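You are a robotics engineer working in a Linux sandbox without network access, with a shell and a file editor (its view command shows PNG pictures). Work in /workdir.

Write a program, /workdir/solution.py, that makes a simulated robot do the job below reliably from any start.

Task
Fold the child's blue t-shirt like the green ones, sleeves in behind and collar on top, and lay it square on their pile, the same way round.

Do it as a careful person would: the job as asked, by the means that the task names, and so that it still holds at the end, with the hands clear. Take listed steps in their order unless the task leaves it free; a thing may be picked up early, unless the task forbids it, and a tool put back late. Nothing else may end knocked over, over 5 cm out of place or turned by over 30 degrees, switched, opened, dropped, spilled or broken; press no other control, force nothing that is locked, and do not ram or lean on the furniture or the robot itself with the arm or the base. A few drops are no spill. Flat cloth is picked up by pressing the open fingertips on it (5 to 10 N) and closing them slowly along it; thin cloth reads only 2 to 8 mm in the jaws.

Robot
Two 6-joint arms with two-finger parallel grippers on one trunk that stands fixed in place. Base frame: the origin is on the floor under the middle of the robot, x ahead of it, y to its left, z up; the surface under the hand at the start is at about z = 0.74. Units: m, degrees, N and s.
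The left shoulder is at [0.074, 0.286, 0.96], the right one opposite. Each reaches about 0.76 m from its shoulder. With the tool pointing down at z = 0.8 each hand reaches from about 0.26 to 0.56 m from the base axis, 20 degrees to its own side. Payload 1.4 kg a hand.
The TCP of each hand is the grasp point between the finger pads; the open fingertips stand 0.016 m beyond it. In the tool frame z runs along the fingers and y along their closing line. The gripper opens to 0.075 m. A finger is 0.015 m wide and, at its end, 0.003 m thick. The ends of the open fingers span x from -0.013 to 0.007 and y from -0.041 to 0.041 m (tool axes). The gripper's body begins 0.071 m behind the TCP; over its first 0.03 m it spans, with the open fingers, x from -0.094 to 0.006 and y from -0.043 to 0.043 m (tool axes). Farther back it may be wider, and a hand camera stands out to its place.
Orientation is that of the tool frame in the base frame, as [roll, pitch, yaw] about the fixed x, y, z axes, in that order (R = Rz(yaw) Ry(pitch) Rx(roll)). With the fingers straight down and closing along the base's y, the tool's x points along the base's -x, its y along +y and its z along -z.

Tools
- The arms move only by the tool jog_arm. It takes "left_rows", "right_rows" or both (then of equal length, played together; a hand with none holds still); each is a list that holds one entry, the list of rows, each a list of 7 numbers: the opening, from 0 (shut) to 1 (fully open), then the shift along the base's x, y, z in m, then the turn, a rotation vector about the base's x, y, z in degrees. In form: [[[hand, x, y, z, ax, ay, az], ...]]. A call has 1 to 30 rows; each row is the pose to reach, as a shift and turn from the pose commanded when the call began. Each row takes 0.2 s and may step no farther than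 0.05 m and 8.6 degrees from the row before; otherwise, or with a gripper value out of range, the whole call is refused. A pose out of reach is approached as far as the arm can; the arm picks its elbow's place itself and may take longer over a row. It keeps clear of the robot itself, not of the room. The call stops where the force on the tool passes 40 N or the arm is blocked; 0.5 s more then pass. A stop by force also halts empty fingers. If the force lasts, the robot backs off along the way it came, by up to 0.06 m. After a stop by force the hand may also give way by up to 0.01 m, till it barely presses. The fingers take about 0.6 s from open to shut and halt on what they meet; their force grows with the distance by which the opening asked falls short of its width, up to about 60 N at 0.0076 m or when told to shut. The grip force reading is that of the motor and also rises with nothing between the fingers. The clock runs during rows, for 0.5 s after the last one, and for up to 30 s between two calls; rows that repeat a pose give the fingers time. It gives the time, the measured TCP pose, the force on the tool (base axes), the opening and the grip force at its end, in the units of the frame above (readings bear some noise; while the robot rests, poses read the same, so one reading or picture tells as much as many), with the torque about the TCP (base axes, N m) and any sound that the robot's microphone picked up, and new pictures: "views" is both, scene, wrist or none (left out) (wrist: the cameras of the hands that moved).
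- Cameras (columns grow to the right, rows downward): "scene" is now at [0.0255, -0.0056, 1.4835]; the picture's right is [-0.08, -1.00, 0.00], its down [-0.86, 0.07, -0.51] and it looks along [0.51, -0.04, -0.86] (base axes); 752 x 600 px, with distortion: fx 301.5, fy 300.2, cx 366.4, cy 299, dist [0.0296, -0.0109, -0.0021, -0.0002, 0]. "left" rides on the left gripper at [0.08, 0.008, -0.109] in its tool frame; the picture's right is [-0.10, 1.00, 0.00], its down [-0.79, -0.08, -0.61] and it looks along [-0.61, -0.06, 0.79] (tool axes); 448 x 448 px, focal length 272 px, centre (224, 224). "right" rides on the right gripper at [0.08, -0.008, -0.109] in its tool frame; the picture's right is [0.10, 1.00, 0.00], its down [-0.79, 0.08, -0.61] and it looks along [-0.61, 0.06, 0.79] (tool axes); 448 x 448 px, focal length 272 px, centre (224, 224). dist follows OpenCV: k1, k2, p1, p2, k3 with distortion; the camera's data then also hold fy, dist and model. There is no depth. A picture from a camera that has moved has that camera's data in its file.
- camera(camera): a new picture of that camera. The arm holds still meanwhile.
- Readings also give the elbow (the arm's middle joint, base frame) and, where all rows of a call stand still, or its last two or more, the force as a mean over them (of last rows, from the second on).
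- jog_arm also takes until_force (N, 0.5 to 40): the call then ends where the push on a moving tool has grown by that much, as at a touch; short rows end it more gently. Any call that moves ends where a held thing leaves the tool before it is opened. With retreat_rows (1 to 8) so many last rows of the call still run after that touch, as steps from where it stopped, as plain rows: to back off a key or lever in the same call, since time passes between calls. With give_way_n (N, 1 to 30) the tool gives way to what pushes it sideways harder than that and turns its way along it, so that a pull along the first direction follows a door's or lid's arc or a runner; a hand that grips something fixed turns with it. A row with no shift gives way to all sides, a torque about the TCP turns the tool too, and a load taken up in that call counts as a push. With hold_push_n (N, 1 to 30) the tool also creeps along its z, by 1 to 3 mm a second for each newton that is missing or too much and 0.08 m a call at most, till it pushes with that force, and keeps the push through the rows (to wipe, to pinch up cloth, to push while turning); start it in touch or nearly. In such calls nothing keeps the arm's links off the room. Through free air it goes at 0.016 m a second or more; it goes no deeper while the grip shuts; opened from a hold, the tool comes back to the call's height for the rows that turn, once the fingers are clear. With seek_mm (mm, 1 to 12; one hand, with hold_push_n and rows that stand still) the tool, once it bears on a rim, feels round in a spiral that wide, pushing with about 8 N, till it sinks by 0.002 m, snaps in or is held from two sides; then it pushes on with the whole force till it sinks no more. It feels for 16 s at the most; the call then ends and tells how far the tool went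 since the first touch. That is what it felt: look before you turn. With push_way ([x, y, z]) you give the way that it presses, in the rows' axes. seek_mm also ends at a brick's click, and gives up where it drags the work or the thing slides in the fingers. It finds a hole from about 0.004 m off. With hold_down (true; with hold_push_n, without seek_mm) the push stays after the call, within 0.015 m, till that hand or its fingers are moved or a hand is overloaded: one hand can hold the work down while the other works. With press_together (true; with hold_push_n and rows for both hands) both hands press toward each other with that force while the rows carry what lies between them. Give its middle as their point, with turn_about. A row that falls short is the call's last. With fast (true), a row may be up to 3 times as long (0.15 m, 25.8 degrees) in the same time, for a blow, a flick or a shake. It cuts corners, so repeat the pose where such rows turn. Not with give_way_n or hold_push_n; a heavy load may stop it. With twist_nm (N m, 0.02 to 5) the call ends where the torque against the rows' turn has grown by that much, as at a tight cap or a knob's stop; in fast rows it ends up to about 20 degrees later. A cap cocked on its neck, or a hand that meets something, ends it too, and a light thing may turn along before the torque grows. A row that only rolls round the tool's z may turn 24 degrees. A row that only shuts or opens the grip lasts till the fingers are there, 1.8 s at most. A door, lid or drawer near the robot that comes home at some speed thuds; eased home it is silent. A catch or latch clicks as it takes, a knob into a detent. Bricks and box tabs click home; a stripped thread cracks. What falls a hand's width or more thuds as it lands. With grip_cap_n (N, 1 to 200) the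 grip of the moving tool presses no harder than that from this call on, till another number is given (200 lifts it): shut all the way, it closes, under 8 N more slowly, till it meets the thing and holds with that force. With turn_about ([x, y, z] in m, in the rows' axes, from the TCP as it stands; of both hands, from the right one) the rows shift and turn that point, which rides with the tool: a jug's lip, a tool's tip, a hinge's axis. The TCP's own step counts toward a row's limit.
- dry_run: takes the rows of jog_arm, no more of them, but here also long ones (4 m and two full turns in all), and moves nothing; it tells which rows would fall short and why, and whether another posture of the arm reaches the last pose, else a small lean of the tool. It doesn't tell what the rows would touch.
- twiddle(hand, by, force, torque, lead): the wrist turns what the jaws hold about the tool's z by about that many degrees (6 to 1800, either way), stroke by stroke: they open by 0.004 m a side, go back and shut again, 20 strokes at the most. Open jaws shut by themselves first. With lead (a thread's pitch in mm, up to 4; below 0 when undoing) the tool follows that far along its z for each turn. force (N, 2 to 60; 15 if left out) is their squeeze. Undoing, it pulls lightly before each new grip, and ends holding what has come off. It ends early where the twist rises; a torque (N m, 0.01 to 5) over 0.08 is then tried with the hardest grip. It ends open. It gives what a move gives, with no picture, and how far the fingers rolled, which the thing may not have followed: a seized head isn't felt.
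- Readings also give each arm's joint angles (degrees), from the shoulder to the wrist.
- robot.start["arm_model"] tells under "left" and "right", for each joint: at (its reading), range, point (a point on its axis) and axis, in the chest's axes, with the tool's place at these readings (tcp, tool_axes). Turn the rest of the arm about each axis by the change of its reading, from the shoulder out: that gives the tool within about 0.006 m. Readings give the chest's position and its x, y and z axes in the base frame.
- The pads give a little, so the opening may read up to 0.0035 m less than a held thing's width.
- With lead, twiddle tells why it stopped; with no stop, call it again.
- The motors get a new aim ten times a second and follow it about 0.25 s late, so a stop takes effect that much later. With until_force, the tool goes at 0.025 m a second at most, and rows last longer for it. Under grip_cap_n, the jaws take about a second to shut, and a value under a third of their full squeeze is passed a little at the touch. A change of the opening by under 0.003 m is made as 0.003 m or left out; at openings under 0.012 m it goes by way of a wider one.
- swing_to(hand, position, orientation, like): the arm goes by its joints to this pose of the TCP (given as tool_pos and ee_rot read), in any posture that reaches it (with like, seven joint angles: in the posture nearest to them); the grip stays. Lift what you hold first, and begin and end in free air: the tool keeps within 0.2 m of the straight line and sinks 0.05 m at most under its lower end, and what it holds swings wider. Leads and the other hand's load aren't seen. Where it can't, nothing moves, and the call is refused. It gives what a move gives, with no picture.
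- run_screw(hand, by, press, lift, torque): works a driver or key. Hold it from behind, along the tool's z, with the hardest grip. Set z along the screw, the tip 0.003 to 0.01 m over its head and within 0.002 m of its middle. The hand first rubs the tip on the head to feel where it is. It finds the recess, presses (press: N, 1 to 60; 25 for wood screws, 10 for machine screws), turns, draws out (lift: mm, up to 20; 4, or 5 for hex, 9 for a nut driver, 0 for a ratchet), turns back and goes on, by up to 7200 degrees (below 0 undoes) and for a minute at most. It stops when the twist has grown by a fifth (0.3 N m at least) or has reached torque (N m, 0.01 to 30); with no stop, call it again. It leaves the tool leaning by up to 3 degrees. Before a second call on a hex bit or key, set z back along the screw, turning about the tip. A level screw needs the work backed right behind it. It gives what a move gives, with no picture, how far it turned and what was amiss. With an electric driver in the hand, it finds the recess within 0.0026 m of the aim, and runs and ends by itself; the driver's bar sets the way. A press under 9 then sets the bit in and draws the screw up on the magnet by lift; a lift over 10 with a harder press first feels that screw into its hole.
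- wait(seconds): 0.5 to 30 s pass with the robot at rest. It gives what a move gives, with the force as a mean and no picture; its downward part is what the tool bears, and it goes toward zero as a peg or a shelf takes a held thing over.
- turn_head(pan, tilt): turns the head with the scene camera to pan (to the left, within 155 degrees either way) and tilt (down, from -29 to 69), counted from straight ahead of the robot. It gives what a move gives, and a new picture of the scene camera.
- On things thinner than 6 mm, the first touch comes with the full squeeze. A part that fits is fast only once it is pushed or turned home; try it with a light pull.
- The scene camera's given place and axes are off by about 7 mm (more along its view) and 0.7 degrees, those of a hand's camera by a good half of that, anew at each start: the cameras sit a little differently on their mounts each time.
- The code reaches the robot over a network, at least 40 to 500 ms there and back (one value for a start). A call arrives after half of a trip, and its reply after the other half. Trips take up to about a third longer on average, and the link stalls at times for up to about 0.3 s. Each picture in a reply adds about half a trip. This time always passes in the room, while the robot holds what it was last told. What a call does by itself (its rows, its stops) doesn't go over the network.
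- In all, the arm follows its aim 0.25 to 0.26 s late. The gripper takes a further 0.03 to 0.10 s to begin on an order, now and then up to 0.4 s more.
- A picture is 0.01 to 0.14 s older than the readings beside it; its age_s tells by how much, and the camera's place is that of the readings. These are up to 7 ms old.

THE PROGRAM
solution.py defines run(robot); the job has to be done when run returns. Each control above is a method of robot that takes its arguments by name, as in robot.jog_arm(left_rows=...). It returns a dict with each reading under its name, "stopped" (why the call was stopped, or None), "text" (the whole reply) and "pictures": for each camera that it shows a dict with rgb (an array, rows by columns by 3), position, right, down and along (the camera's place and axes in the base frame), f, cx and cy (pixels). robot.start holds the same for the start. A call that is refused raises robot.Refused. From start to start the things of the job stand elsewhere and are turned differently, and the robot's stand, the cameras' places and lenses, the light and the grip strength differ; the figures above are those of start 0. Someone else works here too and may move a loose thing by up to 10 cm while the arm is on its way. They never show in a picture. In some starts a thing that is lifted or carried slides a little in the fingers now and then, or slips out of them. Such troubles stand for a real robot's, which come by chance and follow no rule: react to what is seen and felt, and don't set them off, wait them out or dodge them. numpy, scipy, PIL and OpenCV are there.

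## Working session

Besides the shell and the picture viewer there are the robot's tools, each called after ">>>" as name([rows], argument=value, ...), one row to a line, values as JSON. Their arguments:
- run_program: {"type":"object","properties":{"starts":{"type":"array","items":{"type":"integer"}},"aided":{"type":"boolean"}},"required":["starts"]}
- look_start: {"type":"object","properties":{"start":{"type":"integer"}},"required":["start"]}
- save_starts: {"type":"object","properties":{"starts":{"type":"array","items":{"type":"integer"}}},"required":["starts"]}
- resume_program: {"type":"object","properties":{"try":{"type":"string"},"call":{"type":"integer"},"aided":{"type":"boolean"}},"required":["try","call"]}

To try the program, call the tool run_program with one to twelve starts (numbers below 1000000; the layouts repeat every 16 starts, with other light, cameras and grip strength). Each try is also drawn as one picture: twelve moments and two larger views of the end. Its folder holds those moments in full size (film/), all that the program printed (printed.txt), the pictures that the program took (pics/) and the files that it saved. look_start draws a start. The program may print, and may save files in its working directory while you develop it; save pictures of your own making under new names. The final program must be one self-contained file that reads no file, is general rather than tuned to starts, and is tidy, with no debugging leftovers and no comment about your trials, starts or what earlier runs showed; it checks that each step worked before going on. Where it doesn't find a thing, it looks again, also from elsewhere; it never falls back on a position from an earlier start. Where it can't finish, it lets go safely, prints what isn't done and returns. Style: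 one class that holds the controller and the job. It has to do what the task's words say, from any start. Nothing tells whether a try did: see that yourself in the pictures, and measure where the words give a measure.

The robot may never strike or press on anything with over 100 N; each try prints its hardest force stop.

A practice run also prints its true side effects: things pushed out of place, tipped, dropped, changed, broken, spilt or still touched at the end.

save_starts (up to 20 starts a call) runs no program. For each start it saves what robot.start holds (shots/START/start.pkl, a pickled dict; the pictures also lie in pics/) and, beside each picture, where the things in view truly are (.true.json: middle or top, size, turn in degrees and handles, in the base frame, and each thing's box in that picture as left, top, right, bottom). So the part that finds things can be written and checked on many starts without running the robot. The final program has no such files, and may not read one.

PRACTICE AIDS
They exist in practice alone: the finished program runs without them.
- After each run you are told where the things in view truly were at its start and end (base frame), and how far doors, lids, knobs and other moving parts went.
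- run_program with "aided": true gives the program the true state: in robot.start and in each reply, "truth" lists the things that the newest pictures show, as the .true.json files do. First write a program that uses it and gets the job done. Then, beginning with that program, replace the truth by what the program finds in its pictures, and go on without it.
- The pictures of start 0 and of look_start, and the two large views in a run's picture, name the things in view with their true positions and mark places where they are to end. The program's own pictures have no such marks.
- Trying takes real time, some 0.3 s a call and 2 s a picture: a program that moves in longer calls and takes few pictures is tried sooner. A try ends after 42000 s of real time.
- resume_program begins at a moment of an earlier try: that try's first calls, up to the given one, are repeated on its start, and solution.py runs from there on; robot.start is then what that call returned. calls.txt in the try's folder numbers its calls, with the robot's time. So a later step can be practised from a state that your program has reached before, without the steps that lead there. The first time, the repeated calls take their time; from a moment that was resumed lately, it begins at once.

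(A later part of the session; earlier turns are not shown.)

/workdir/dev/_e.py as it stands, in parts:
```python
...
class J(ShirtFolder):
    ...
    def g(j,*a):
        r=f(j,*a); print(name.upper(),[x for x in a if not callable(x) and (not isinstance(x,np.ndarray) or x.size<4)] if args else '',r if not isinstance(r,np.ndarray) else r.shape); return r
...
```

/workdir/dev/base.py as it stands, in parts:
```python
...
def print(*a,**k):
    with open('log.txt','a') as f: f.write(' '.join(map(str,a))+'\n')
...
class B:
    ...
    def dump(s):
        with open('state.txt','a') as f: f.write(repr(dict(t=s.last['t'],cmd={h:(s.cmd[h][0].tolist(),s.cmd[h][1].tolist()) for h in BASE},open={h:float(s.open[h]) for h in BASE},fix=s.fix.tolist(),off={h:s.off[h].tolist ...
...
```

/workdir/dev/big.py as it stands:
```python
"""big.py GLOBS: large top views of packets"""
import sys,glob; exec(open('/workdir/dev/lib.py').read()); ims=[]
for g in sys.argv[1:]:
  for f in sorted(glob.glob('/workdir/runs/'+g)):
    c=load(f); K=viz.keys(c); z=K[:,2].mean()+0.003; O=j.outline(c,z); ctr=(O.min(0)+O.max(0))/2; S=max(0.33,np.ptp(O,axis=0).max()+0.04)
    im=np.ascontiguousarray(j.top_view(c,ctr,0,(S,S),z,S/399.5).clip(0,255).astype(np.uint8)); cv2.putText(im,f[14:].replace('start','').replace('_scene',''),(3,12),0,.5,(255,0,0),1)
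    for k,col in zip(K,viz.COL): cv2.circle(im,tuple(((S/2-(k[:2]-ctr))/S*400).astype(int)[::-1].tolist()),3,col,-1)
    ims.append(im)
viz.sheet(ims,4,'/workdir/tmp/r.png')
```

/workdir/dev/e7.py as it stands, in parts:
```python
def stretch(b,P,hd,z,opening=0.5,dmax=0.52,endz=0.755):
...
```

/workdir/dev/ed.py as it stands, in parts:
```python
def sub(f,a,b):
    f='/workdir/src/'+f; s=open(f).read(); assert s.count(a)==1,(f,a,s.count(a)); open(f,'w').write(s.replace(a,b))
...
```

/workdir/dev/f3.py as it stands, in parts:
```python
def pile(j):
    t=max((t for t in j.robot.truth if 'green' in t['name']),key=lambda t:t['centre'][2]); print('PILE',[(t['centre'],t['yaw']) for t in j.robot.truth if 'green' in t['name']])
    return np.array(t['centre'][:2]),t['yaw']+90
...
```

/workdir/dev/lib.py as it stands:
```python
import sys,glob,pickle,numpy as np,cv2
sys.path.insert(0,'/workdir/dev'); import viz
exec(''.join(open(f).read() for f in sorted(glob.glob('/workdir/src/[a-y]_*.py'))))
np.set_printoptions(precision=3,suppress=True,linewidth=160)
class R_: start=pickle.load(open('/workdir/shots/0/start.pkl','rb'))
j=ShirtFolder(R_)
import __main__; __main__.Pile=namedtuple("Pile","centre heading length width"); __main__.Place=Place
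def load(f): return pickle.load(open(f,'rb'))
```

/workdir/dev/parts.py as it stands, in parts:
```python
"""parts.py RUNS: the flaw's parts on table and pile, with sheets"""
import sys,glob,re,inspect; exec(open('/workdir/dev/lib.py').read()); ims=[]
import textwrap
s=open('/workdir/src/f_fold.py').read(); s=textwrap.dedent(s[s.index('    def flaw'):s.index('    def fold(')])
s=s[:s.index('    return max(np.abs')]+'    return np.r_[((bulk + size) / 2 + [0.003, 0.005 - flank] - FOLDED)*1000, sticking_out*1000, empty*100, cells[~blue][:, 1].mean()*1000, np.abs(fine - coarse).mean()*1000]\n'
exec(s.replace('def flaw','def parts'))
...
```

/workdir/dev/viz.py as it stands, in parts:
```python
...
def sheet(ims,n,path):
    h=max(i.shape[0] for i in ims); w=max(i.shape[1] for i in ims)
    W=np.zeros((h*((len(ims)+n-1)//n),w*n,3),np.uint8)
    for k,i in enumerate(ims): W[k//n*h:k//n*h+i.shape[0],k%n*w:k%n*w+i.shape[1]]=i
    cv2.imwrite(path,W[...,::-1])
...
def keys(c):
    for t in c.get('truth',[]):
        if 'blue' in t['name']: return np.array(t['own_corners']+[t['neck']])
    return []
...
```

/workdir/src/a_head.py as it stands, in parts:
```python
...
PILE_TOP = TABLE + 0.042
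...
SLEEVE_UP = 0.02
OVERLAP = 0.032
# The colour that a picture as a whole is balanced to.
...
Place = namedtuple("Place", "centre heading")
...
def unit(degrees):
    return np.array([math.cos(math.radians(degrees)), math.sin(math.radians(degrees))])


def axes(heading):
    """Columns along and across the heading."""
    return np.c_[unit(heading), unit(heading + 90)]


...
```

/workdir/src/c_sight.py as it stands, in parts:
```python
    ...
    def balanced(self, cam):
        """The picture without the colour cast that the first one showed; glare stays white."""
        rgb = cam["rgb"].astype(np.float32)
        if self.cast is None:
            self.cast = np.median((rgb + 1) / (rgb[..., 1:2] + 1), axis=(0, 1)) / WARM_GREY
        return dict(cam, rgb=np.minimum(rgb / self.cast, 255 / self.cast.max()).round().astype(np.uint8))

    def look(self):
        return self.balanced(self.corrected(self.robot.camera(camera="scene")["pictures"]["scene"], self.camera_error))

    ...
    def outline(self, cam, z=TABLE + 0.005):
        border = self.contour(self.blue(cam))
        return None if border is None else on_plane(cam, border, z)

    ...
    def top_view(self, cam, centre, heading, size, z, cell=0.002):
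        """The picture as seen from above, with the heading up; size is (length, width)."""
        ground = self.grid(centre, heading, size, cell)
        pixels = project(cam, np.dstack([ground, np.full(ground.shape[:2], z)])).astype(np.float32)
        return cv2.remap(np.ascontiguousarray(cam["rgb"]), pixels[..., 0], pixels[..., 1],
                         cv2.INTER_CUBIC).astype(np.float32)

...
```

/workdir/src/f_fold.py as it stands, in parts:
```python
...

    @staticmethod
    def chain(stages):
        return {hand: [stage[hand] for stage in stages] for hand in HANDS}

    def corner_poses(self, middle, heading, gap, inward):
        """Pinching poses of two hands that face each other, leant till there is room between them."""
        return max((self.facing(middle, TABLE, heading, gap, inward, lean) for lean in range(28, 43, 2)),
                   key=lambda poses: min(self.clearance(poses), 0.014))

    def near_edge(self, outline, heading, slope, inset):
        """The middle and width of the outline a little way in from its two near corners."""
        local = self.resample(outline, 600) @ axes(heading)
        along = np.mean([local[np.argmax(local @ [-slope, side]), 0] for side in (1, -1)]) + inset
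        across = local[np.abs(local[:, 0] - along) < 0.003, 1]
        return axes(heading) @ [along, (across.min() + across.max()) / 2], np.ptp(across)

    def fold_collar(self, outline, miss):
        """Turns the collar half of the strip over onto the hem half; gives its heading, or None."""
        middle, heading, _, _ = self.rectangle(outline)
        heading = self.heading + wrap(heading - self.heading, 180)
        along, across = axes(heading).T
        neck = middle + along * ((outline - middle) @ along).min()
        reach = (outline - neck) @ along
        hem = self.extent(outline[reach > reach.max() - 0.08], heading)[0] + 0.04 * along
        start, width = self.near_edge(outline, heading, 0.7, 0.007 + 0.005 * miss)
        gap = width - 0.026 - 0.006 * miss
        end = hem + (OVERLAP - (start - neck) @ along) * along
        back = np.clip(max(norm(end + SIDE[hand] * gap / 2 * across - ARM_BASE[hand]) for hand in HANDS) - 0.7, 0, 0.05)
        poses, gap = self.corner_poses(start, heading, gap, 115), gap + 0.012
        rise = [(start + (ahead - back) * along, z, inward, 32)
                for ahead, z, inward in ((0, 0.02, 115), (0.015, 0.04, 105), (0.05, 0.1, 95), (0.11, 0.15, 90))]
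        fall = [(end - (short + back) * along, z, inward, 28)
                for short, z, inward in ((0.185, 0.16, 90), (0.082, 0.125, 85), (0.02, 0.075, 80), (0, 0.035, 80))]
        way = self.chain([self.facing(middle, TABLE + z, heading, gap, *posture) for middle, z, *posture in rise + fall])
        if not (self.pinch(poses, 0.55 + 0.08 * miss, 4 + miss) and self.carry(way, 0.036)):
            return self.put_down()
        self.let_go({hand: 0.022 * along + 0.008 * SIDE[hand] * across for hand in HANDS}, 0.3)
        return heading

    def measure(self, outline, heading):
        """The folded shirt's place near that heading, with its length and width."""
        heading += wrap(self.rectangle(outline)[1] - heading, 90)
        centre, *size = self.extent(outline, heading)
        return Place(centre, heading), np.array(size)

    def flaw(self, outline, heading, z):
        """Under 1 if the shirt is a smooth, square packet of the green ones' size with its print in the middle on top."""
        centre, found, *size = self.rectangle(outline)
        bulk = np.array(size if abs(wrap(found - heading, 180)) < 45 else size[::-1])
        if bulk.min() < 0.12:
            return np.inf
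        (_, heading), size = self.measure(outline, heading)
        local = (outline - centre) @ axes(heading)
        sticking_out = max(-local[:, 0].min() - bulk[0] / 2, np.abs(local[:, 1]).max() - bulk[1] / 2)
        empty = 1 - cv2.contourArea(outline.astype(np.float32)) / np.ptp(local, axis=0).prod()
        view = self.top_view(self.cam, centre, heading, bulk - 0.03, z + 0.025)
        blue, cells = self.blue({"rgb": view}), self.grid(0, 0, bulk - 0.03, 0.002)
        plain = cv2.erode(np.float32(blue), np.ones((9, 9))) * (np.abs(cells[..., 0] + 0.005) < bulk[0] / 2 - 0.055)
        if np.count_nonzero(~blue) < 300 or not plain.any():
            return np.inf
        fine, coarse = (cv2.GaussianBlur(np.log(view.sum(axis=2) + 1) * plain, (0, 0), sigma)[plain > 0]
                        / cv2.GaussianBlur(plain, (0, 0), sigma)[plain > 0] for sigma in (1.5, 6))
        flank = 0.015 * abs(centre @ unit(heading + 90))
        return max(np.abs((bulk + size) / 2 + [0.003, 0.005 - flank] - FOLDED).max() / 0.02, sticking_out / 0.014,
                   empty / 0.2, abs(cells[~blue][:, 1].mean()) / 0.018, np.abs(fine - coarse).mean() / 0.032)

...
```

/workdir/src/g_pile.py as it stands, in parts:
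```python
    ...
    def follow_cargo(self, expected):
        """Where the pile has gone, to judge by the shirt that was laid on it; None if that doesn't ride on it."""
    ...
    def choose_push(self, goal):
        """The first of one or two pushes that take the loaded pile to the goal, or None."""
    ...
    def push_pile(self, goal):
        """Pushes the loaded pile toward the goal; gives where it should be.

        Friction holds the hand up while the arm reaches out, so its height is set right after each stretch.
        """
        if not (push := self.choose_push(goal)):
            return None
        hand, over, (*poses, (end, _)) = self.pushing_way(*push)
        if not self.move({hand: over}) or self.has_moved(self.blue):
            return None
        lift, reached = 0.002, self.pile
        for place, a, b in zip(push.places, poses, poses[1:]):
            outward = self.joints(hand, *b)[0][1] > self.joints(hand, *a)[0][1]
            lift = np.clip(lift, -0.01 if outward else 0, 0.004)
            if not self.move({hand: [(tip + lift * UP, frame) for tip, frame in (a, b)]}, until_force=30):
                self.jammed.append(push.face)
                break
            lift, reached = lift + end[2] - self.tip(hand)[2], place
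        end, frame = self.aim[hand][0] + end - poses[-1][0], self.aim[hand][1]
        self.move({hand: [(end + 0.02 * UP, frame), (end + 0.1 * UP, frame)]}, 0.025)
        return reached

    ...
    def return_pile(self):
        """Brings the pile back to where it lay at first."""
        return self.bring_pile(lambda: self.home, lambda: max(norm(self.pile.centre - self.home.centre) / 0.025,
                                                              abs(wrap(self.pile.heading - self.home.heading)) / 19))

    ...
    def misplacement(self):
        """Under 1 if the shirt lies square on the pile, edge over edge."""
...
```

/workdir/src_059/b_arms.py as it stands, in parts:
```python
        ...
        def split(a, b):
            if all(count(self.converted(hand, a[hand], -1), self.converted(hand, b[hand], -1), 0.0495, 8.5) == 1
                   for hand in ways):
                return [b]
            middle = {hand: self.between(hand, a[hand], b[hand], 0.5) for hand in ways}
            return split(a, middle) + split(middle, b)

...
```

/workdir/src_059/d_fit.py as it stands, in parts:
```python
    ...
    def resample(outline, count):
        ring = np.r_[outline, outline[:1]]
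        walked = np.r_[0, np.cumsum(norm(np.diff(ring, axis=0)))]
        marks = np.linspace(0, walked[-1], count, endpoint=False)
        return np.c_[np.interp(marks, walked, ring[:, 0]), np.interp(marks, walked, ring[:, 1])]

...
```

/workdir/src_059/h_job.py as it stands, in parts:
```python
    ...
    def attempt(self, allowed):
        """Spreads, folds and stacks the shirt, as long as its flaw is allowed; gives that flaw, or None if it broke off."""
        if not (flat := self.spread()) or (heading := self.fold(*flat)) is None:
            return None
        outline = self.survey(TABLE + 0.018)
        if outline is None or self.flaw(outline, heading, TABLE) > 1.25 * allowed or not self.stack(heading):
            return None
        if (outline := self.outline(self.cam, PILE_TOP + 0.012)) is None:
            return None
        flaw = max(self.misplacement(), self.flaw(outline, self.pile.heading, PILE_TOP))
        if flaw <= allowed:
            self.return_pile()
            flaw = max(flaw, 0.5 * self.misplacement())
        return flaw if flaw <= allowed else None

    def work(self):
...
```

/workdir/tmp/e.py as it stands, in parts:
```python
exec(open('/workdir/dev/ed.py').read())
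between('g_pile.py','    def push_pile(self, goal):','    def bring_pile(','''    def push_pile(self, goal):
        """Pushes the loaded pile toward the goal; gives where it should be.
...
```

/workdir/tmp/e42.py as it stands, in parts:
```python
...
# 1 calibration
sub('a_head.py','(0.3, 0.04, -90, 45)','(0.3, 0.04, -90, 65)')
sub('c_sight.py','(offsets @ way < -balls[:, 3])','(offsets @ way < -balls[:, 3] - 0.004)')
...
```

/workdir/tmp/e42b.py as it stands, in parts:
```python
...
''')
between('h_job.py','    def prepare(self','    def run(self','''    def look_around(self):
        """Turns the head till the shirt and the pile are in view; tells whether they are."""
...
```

View /workdir/tmp/r.png

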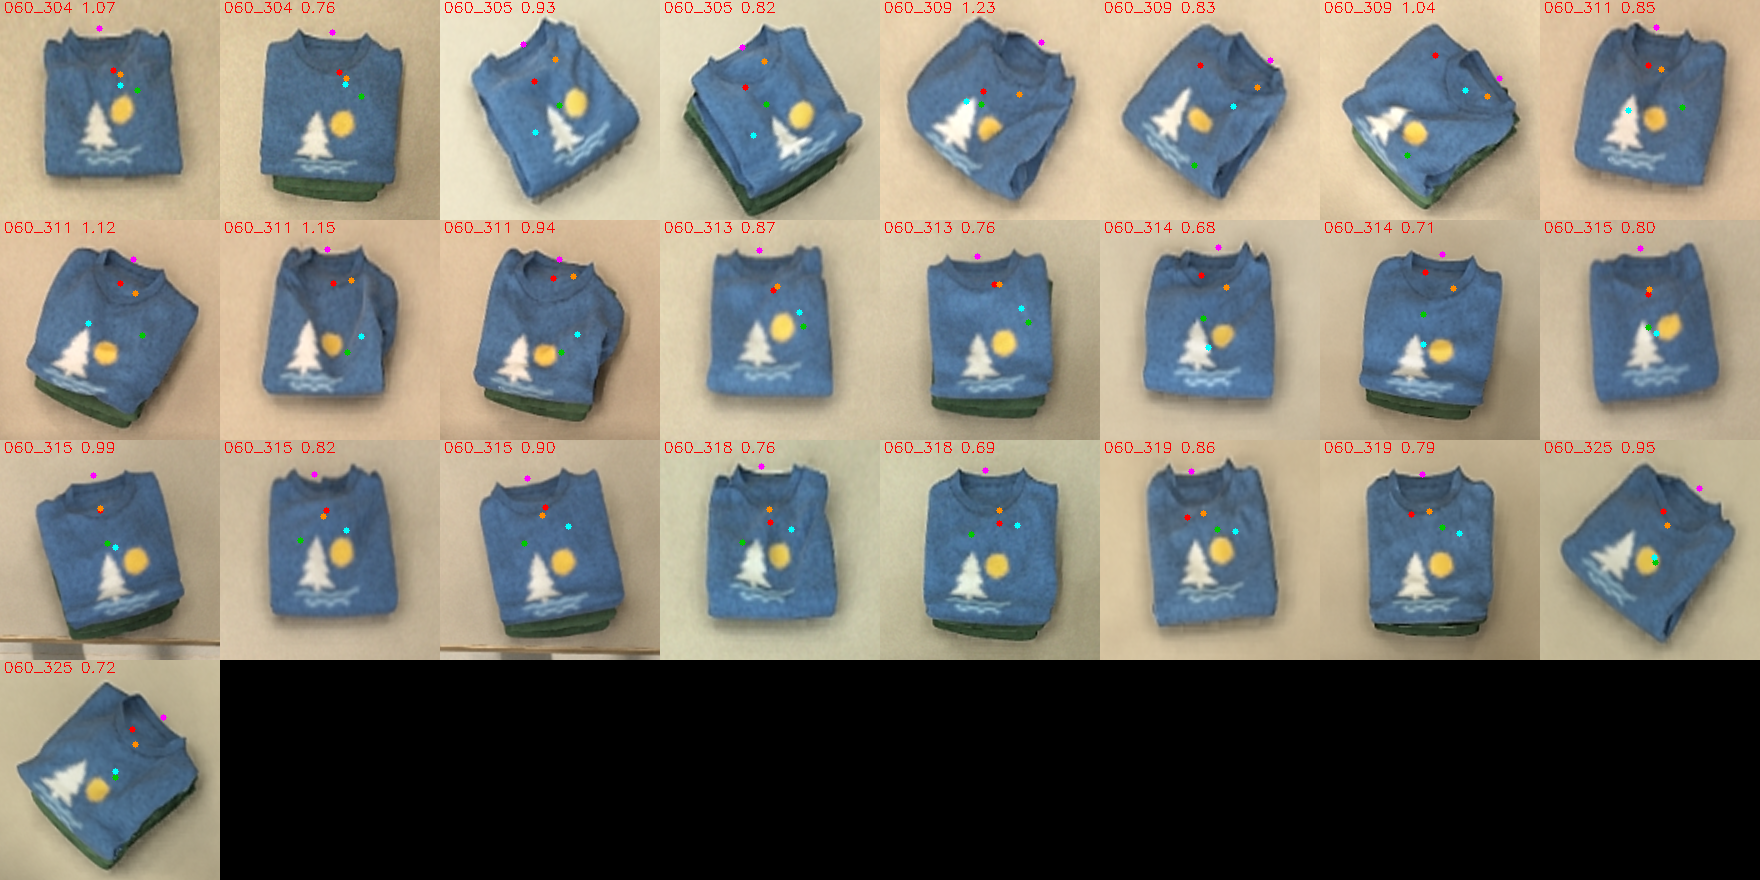

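```bash
cd /workdir; cat > dev/packets.py <<'EOF'
import re
def packets(runs):
  for run in runs:
    for d in sorted(glob.glob(f'/workdir/runs/{run}_*')):
      P=None
      for l in open(d+'/log.txt'):
        if m:=re.match(r'\s+pic(\d+)',l): n=int(m[1])
        if m:=re.match(r'SIGHT_PILE.*centre=\(\[\s*(\S+?)\s*,\s*(\S+?)\s*\]\), heading=([-\d.]+)',l): P=Place(np.array([float(m[1]),float(m[2])]),float(m[3]))
        if l.startswith('STACK  True') and P:
            for f in glob.glob(f'{d}/p{n:03d}_*'):
                j.cast=None; yield d.split('/')[-1]+' %d'%n,j.balanced(load(f)),P
EOF
cat > /tmp/k.py <<'EOF'
exec(open('/workdir/dev/lib.py').read()); exec(open('/workdir/dev/packets.py').read()); ims=[]; D=[]
for name,c,P in packets(['05[2-9]','060']):
    K=viz.keys(c); O=j.outline(c,PILE_TOP+0.012); (ctr,h),size=j.measure(O,P.heading); nk=(K[4,:2]-ctr)@axes(h)
    v=j.top_view(c,ctr+unit(h)*(size[0]/2-0.035),h,(0.1,0.2),PILE_TOP+0.012); D.append((name,v,nk[1]))
    im=cv2.resize(np.clip(v*1.3,0,255).astype(np.uint8),None,fx=2.2,fy=2.2,interpolation=cv2.INTER_CUBIC); cv2.line(im,(int((0.1-nk[1])*1100),0),(int((0.1-nk[1])*1100),20),(255,0,255),2); cv2.putText(im,name[:3]+name[9:]+' %d'%(nk[1]*1000),(3,105),0,.4,(255,255,0)); ims.append(im)
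pickle.dump(D,open('/tmp/D.pkl','wb')); viz.sheet(ims,7,'/workdir/tmp/r.png')
EOF
python /tmp/k.py
```

```text
(no output)
```

View /workdir/tmp/r.png

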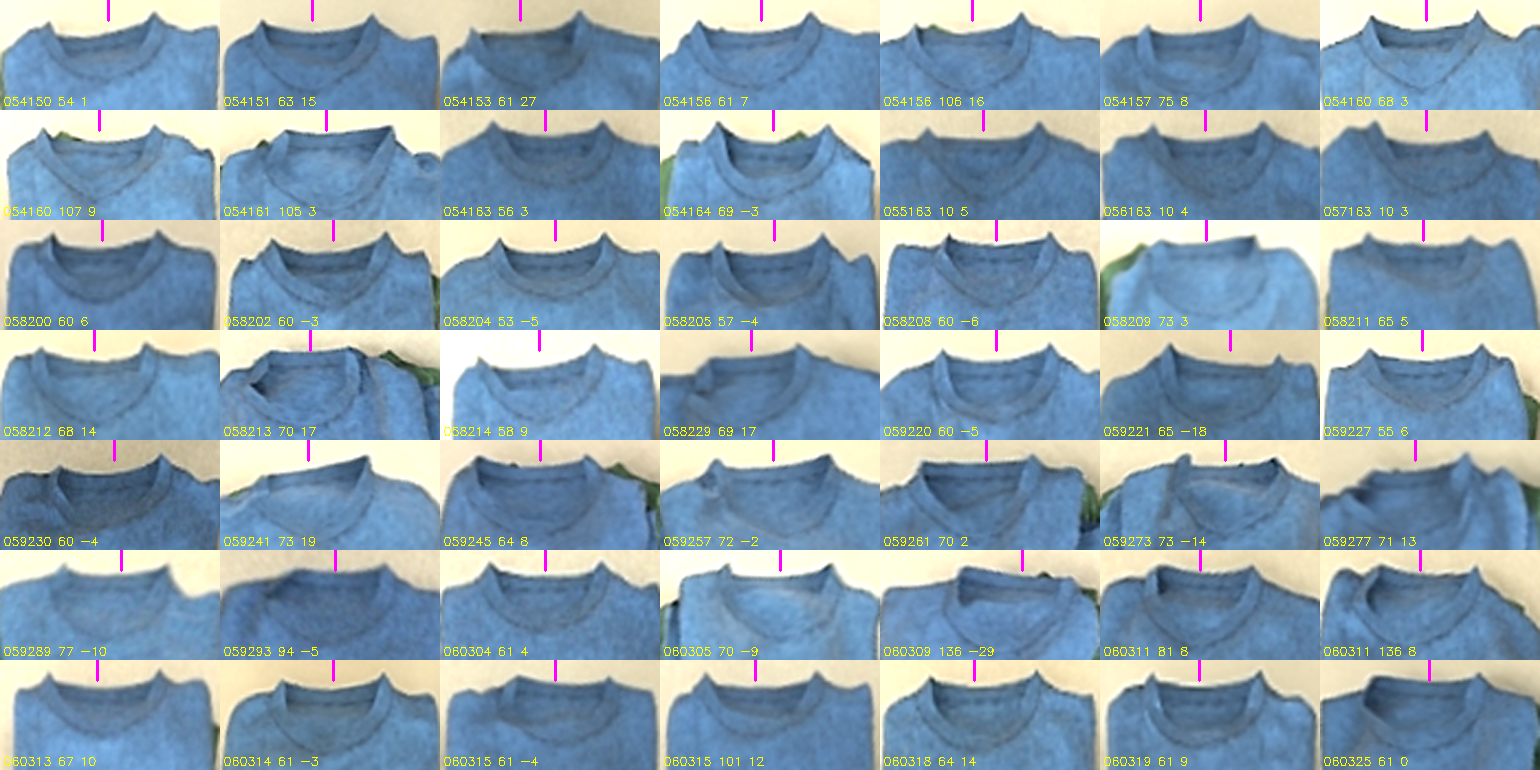

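```bash
cd /workdir; cat > /tmp/k2.py <<'EOF'
exec(open('/workdir/dev/lib.py').read()); D=load('/tmp/D.pkl')
for cname,chf in (('sat',lambda v:np.log(v[...,2]/v[...,0])),('b',lambda v:np.log(v[...,2])),('b-r',lambda v:v[...,2]-v[...,0])):
 for H,W,cy,ax,th in((16,41,-14,(28,22),7),(18,45,-10,(24,21),5),(20,49,-6,(22,19),5),(24,55,-2,(22,19),5)):
  E=[]
  for name,v,t in D:
    blue=cv2.erode(j.blue({'rgb':v}).astype(np.uint8),np.ones((3,3)))>0; g=chf(np.maximum(v,1)); g=np.where(blue,g,np.median(g[blue])).astype(np.float32)
    arc=cv2.ellipse(np.zeros((H,W),np.float32),(W//2,cy),ax,0,0,180,-1,th)
    m=cv2.matchTemplate(g,arc,cv2.TM_CCOEFF); k=np.unravel_index(m.argmax(),m.shape); E.append((0.1-(k[1]+W//2)*0.002-t)*1000)
  E=np.array(E); print(cname,H,W,np.percentile(E,[0,5,25,50,75,95,100]).round())
EOF
python /tmp/k2.py
```

```text
sat 16 41 [-43. -32. -15.  -2.   7.  33.  48.]
sat 18 45 [-49. -32. -19.   0.  21.  45.  49.]
sat 20 49 [-48. -31. -15.   0.  22.  45.  51.]
sat 24 55 [-37. -25. -11.  -3.  17.  35.  44.]
b 16 41 [-22. -12.  -1.   5.  19.  47.  63.]
b 18 45 [-20. -14.  -2.   5.  13.  41.  61.]
b 20 49 [-18. -14.  -3.   4.   9.  29.  57.]
b 24 55 [-15. -10.  -3.   5.   9.  31.  51.]
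b-r 16 41 [-17.  -9.  -0.   7.  15.  47.  51.]
b-r 18 45 [-36. -18.  -2.   6.  11.  46.  49.]
b-r 20 49 [-32. -16.  -3.   3.  12.  44.  50.]
b-r 24 55 [-36. -13.  -5.   2.  11.  32.  48.]
```

```bash
cd /workdir; cat > /tmp/k3.py <<'EOF'
exec(open('/workdir/dev/lib.py').read()); exec(open('/workdir/dev/packets.py').read()); D=[]
for name,c,P in packets(['05[2-9]','060']):
    K=viz.keys(c); O=j.outline(c,PILE_TOP+0.012); (ctr,h),size=j.measure(O,P.heading); D.append(((j.resample(O,600)-ctr)@axes(h),((K[4,:2]-ctr)@axes(h))[1]))
for a,b,w,c0,k in((0.048,0.066,0.006,0.03,0),(0.048,0.066,0.006,0.03,0.5),(0.046,0.062,0.005,0.03,0.3),(0.045,0.066,0.008,0.025,0.5),(0.046,0.062,0.005,0.03,1),(0.047,0.06,0.004,0.035,0.5)):
    E=[]
    for L,t in D:
        body=np.median(L[L[:,0]>0.07,0])
        f=lambda y: L[np.abs(L[:,1]-y)<w,0].max(initial=0)
        sc=lambda y: min(np.clip(f(y+s*a)-f(y+s*b),-0.01,0.015)+k*np.clip(f(y+s*a)-f(y+s*c0),-0.1,0.01) for s in(1,-1))
        Y=np.arange(-0.04,0.0401,0.002); S=np.array([sc(y) for y in Y]); E.append((Y[S>S.max()-0.002].mean()-t)*1000)
    print(a,b,w,c0,k,np.percentile(E,[0,5,25,50,75,95,100]).round())
print(np.round(E))
EOF
python /tmp/k3.py
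```

```text
0.048 0.066 0.006 0.03 0 [-14.  -7.  -3.   1.   4.  10.  19.]
0.048 0.066 0.006 0.03 0.5 [-10.  -7.  -4.   1.   4.  10.  13.]
0.046 0.062 0.005 0.03 0.3 [-10.  -6.  -3.   1.   5.   8.  10.]
0.045 0.066 0.008 0.025 0.5 [-12.  -6.  -2.   2.   5.   8.  11.]
0.046 0.062 0.005 0.03 1 [-8. -7. -3.  1.  5.  8. 11.]
0.047 0.06 0.004 0.035 0.5 [-9. -8. -3.  0.  5.  8.  9.]
[ 8. -1. -4.  7.  6.  4.  4.  2. -7. -2.  2.  2. -2. -1. -0.  5.  4.  6. -2.  9.  7.  5. -6. -9. -3.  1.  7. -1.  4. -3.  7.  4.  6. -4. -4.  8. -6. -0.  5.
  2. -4. -8. -5.  2. -3. -4. -9. -3.  0.]
```

```bash
cd /workdir; cat > /tmp/e8.py <<'EOF'
exec(open('/workdir/dev/ed.py').read())
sub('f_fold.py','    def flaw(self','''    @staticmethod
    def collar_offset(local):
        """Where across a packet's outline the collar lies, to judge by its two points that stand out."""
        def front(across):
            return local[np.abs(local[:, 1] - across) < 0.005, 0].max(initial=0)

        def standing_out(middle, side):
            inner, point, outer = (front(middle + side * across) for across in (0.03, 0.046, 0.062))
            return np.clip(point - outer, -0.01, 0.015) + min(point - inner, 0.01)

        middles = np.arange(-0.04, 0.041, 0.002)
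        scores = np.array([min(standing_out(middle, 1), standing_out(middle, -1)) for middle in middles])
        return middles[scores > scores.max() - 0.002].mean()

    def flaw(self''')
sub('f_fold.py','with its print in the middle on top.','with collar and print in the middle on top.')
sub('f_fold.py','''        local = (outline - centre) @ axes(heading)
        sticking''','''        local = (self.resample(outline, 600) - centre) @ axes(heading)
        sticking''')
sub('f_fold.py','''                   empty / 0.2, abs(cells[~blue][:, 1].mean()) / 0.018, np.abs(fine - coarse).mean() / 0.032)''','''                   empty / 0.2, abs(self.collar_offset(local)) / 0.023, abs(cells[~blue][:, 1].mean() - 0.005) / 0.02,
                   np.abs(fine - coarse).mean() / 0.032)''')
sub('a_head.py','OVERLAP = 0.032','OVERLAP = 0.052')
sub('f_fold.py','- 0.7, 0, 0.05)','- 0.7, 0, 0.06)')
EOF
python /tmp/e8.py; sed -i 's/cells\[~blue\]\[:, 1\].mean()\*1000,/self.collar_offset(local)*1000, cells[~blue][:, 1].mean()*1000,/' dev/parts.py; python dev/parts.py 060 | grep pile; grep -E '^(SIGHT_PILE|PUSH_PILE|push_pile|STACK|   pic)' runs/060_start325/log.txt | sed -n '/STACK/,$p' | cut -c1-330 | sed -E 's/truth \[\[.*\]\] //' | head -60
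```

```text
060_start304 61 pile  [-15.  15.   4.   9.   6.   4.  17.] 0.76
060_start305 70 pile  [-15.  12.   9.  13. -10. -10.  26.] 0.82
060_start309 136 pile  [-18.   3.  10.  13. -30.   3.  33.] 1.3
060_start311 81 pile  [-14.  22.  11.  15.  -2.  13.  23.] 1.12
060_start311 136 pile  [-19.  12.   4.  14.  -2.  13.  29.] 0.94
060_start313 67 pile  [-15.  -2.   6.  10.   8.   4.  21.] 0.76
060_start314 61 pile  [-12.   9.   4.  11.  -3.   2.  23.] 0.71
060_start315 61 pile  [-20.   1.   4.   9. -10.  -6.  18.] 0.99
060_start315 101 pile  [-18.   3.   4.   9.   8.   9.  17.] 0.9
060_start318 64 pile  [ 0. 12.  6. 11.  8. 13. 22.] 0.69
060_start319 61 pile  [-4. -1.  3. 10.  9.  9. 25.] 0.79
060_start325 61 pile  [-13.   4.   7.  11.   1.  10.  23.] 0.72
STACK  True
   pic62 0.28 0.823 [([0.435, 0.315], -42.0), ([0.437, 0.319], -45.0)]
SIGHT_PILE  Place(centre=([0.437, 0.319]), heading=-43.132)
push_pile<g t=341.2 w=1602 |l [0.294 0.395 0.824] e[1 3 2] F[-1  0  1] w74.9
push_pile<g t=346.2 w=1612 |l [0.316 0.369 0.755] e[-3  1  1] F[-3  2  3] w74.9
push_pile<g t=348.3 w=1634 |l [0.336 0.348 0.757] e[6 7 5] F[ 1  5 -1] w74.9
push_pile<g t=350.4 w=1657 |l [0.352 0.322 0.757] e[8 8 5] F[-3  2  4] w74.9
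push_pile<g t=352.5 w=1682 |l [0.373 0.302 0.757] e[13 11 10] F[-2  2  5] w74.9
push_pile<g t=354.6 w=1710 |l [0.399 0.284 0.756] e[20 16 14] F[-6  3  7] w74.9
push_pile<g t=356.7 w=1736 |l [0.419 0.264 0.757] e[17 16 15] F[-3  3  6] w74.9
push_pile<g t=358.7 w=1764 |l [0.438 0.247 0.757] e[13 16 15] F[-4  2  7] w74.9
push_pile<g t=360.6 w=1778 |l [0.394 0.234 0.842] e[-1  1  0] F[ 2  1 -3] w74.9
PUSH_PILE [Place(centre=([ 0.667, -0.052]), heading=73.117)] Place(centre=([0.548, 0.266]), heading=-4.442)
   pic64 0.28 0.823 []
SIGHT_PILE  Place(centre=([0.557, 0.283]), heading=-11.442)
push_pile<g t=369.3 w=1787 |l [0.565 0.419 0.827] e[0 1 5] F[10  2  1] w74.9
push_pile<g t=374.2 w=1798 |l [0.556 0.387 0.754] e[-2  3  0] F[-4 -1  0] w74.9
push_pile<g t=375.5 w=1814 |l [0.556 0.38  0.753] e[1 7 1] F[5 3 1] w74.9
push_pile<g t=376.8 w=1834 |l [0.556 0.369 0.753] e[2 6 2] F[12  4 -1] w74.9
push_pile<g t=378.3 w=1848 |l [0.549 0.357 0.75 ] e[-2  5 -2] F[-11  -2   1] w74.9
push_pile<g t=379.6 w=1860 |l [0.547 0.346 0.752] e[-2  5 -3] F[5 1 0] w74.9
push_pile<g t=380.9 w=1872 |l [0.545 0.336 0.752] e[-2  5 -3] F[-2  0 -1] w74.9
push_pile<g t=382.1 w=1883 |l [0.545 0.325 0.753] e[-1  5 -3] F[ 7  2 -2] w74.9
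push_pile<g t=384.0 w=1894 |l [0.549 0.349 0.852] e[-1  0 -3] F[-2  0 -2] w74.9
PUSH_PILE [Place(centre=([ 0.667, -0.052]), heading=73.117)] Place(centre=([0.551, 0.219]), heading=-7.740)
   pic66 0.28 0.823 []
SIGHT_PILE  Place(centre=([0.546, 0.221]), heading=-6.740)
push_pile<g t=394.7 w=1904 |l [0.502 0.372 0.878] e[-1  2 -2] F[2 0 1] w74.9
push_pile<g t=396.3 w=1905 |l [0.52  0.36  0.825] e[1 0 3] F[0 0 2] w74.9
push_pile<g t=402.7 w=1915 |l [0.51  0.326 0.751] e[-5  0 -3] F[ 5  2 -1] w74.9
push_pile<g t=406.2 w=1957 |l [0.491 0.27  0.751] e[-2  5 -4] F[ 4  2 -2] w74.9
push_pile<g t=409.7 w=2000 |l [0.488 0.207 0.759] e[6 5 4] F[2 2 0] w74.9
push_pile<g t=413.2 w=2042 |l [0.493 0.142 0.761] e[9 5 9] F[-6  2  5] w74.9
push_pile<g t=416.8 w=2083 |l [0.512 0.078 0.762] e[14  4 18] F[-1  3  4] w74.9
push_pile<g t=420.3 w=2126 |l [0.538 0.021 0.763] e[14  5 21] F[-3  4  4] w74.9
push_pile<g t=423.9 w=2168 |l [ 0.571 -0.033  0.764] e[11  5 22] F[-5  4  5] w74.9
push_pile<g t=425.7 w=2180 |l [ 0.535 -0.018  0.839] e[ 0  4 -3] F[ 7 -5 -2] w74.9
PUSH_PILE [Place(centre=([ 0.667, -0.052]), heading=73.117)] Place(centre=([ 0.667, -0.052]), heading=59.117)
   pic68 0.28 0.823 []
SIGHT_PILE  Place(centre=([ 0.681, -0.011]), heading=71.117)
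PUSH_PILE [Place(centre=([ 0.667, -0.052]), heading=73.117)] None
   pic69 0.28 0.823 []
SIGHT_PILE  Place(centre=([ 0.678, -0.011]), heading=73.117)
PUSH_PILE [Place(centre=([ 0.667, -0.052]), heading=73.117)] None
   pic70 0.28 0.823 []
SIGHT_PILE  Place(centre=([ 0.679, -0.013]), heading=74.117)
PUSH_PILE [Place(centre=([ 0.667, -0.052]), heading=73.117)] None
   pic71 0.28 0.823 []
SIGHT_PILE  Place(centre=([ 0.679, -0.01 ]), heading=72.117)
PUSH_PILE [Place(centre=([ 0.667, -0.052]), heading=73.117)] None
   pic72 0.28 0.823 []
SIGHT_PILE  Place(centre=([ 0.679, -0.011]), heading=73.117)
PUSH_PILE [Place(centre=([ 0.667, -0.052]), heading=73.117)] None
   pic73 0.28 0.823 []
SIGHT_PILE  Place(centre=([ 0.679, -0.013]), heading=74.117)
   pic74 0.28 0.823 []
SIGHT_PILE  Place(centre=([ 0.679, -0.013]), heading=74.117)
PUSH_PILE [Place(centre=([ 0.667, -0.052]), heading=73.117)] None
   pic75 0.28 0.823 []
SIGHT_PILE  Place(centre=([ 0.679, -0.011]), heading=72.117)
```

```bash
cd /workdir; python dev/big.py '060_start325/p062*' '060_start325/p064*' '060_start325/p066*' '060_start325/p068*'; ls runs/060_start325/film
```

```text
00_0s.png
01_45s.png
02_128s.png
03_197s.png
04_282s.png
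05_320s.png
06_364s.png
07_420s.png
08_454s.png
09_467s.png
10_490s.png
11_490s.png
```

View /workdir/tmp/r.png

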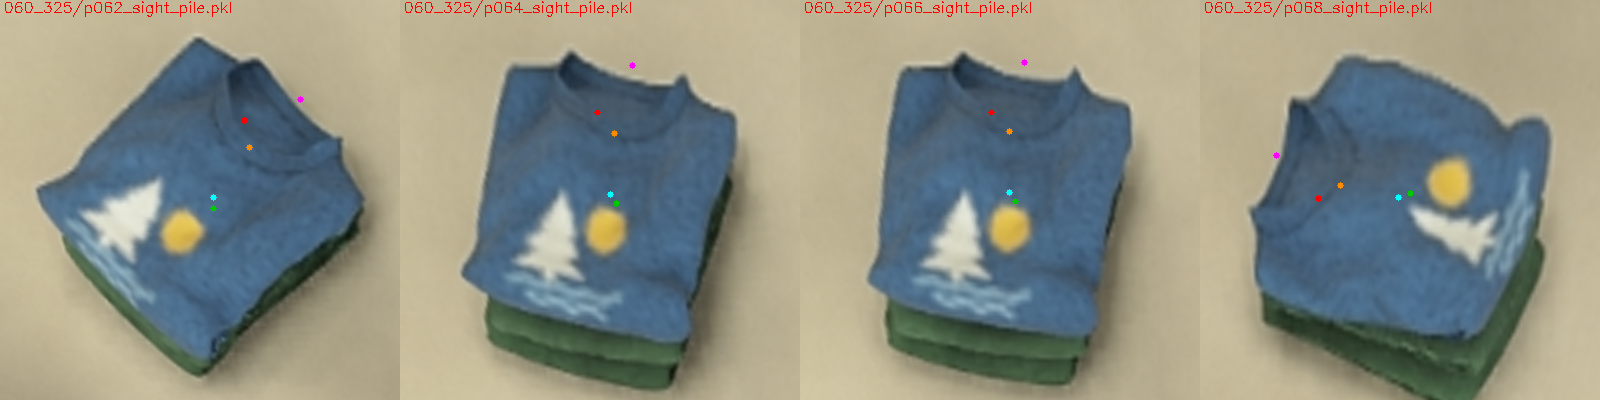

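View /workdir/runs/060_start325/film.png

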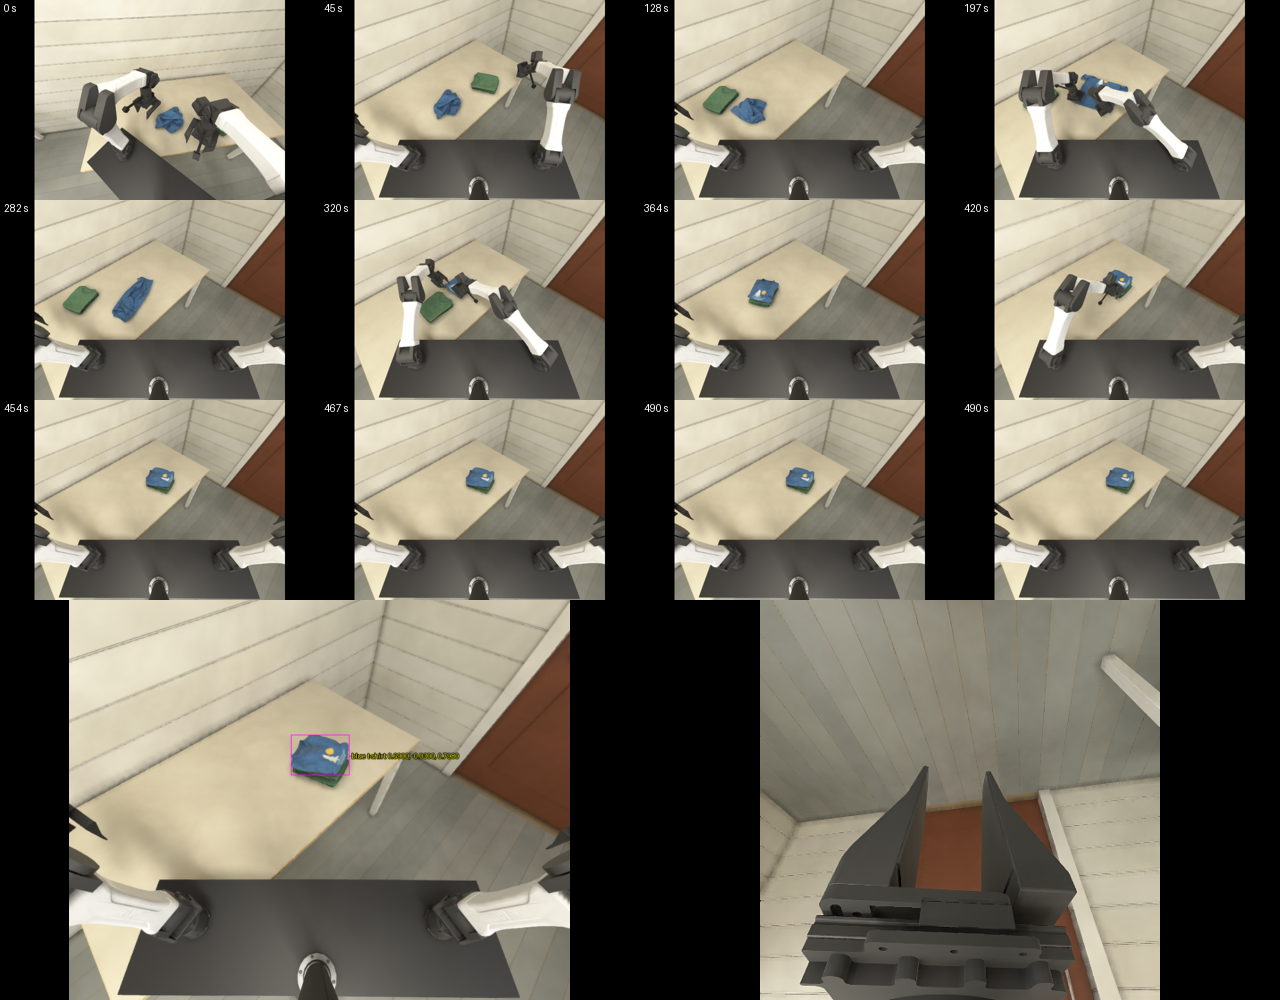

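```bash
cd /workdir; cat > /tmp/e9.py <<'EOF'
exec(open('/workdir/dev/ed.py').read())
sub('g_pile.py','''        Friction holds the hand up while the arm reaches out, so its height is set right after each stretch.
        """
        if not (push := self.choose_push(goal)):
            return None
''','''        A long curve ends half way, for a look. Friction holds the hand up while the arm reaches out, so its height
        is set right after each stretch.
        """
        if not (push := self.choose_push(goal)):
            return None
        if abs(push.places[-1].heading - self.pile.heading) > 45:
            push = push._replace(places=push.places[:4])
''')
sub('h_job.py','''        if flaw <= allowed:
            self.return_pile()
            flaw = max(flaw, 0.5 * self.misplacement())
        return flaw if flaw <= allowed else None
''','''        if flaw > allowed:
            return None
        self.return_pile()
        return flaw if self.follow_cargo(self.pile) else None
''')
EOF
python /tmp/e9.py; python dev/viz.py 6 270 'runs/060_start309/p*_spread*'; grep -h STOP runs/060_*/log.txt | cut -c1-200
```

```text
hang<turn_over t=459.1 w=2436 STOP=stopped in row 3 (right hand): the held thing left the tool; the commanded pose is now the measured one |l [0.61  0.126 0.777] e[ 154  -34 -413] F[0 0 1] w2.3 |r [ 0
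pinch<hang t=987.4 w=4603 STOP=stopped in row 3 (left hand): the force on the tool passed its limit at 40 N (the readings are from after the stop); the commanded pose is now the measured one |l [0.626
pinch<hang t=606.8 w=2421 STOP=stopped in row 3 (left hand): the force on the tool passed its limit at 40 N (the readings are from after the stop); the commanded pose is now the measured one |l [0.619
```

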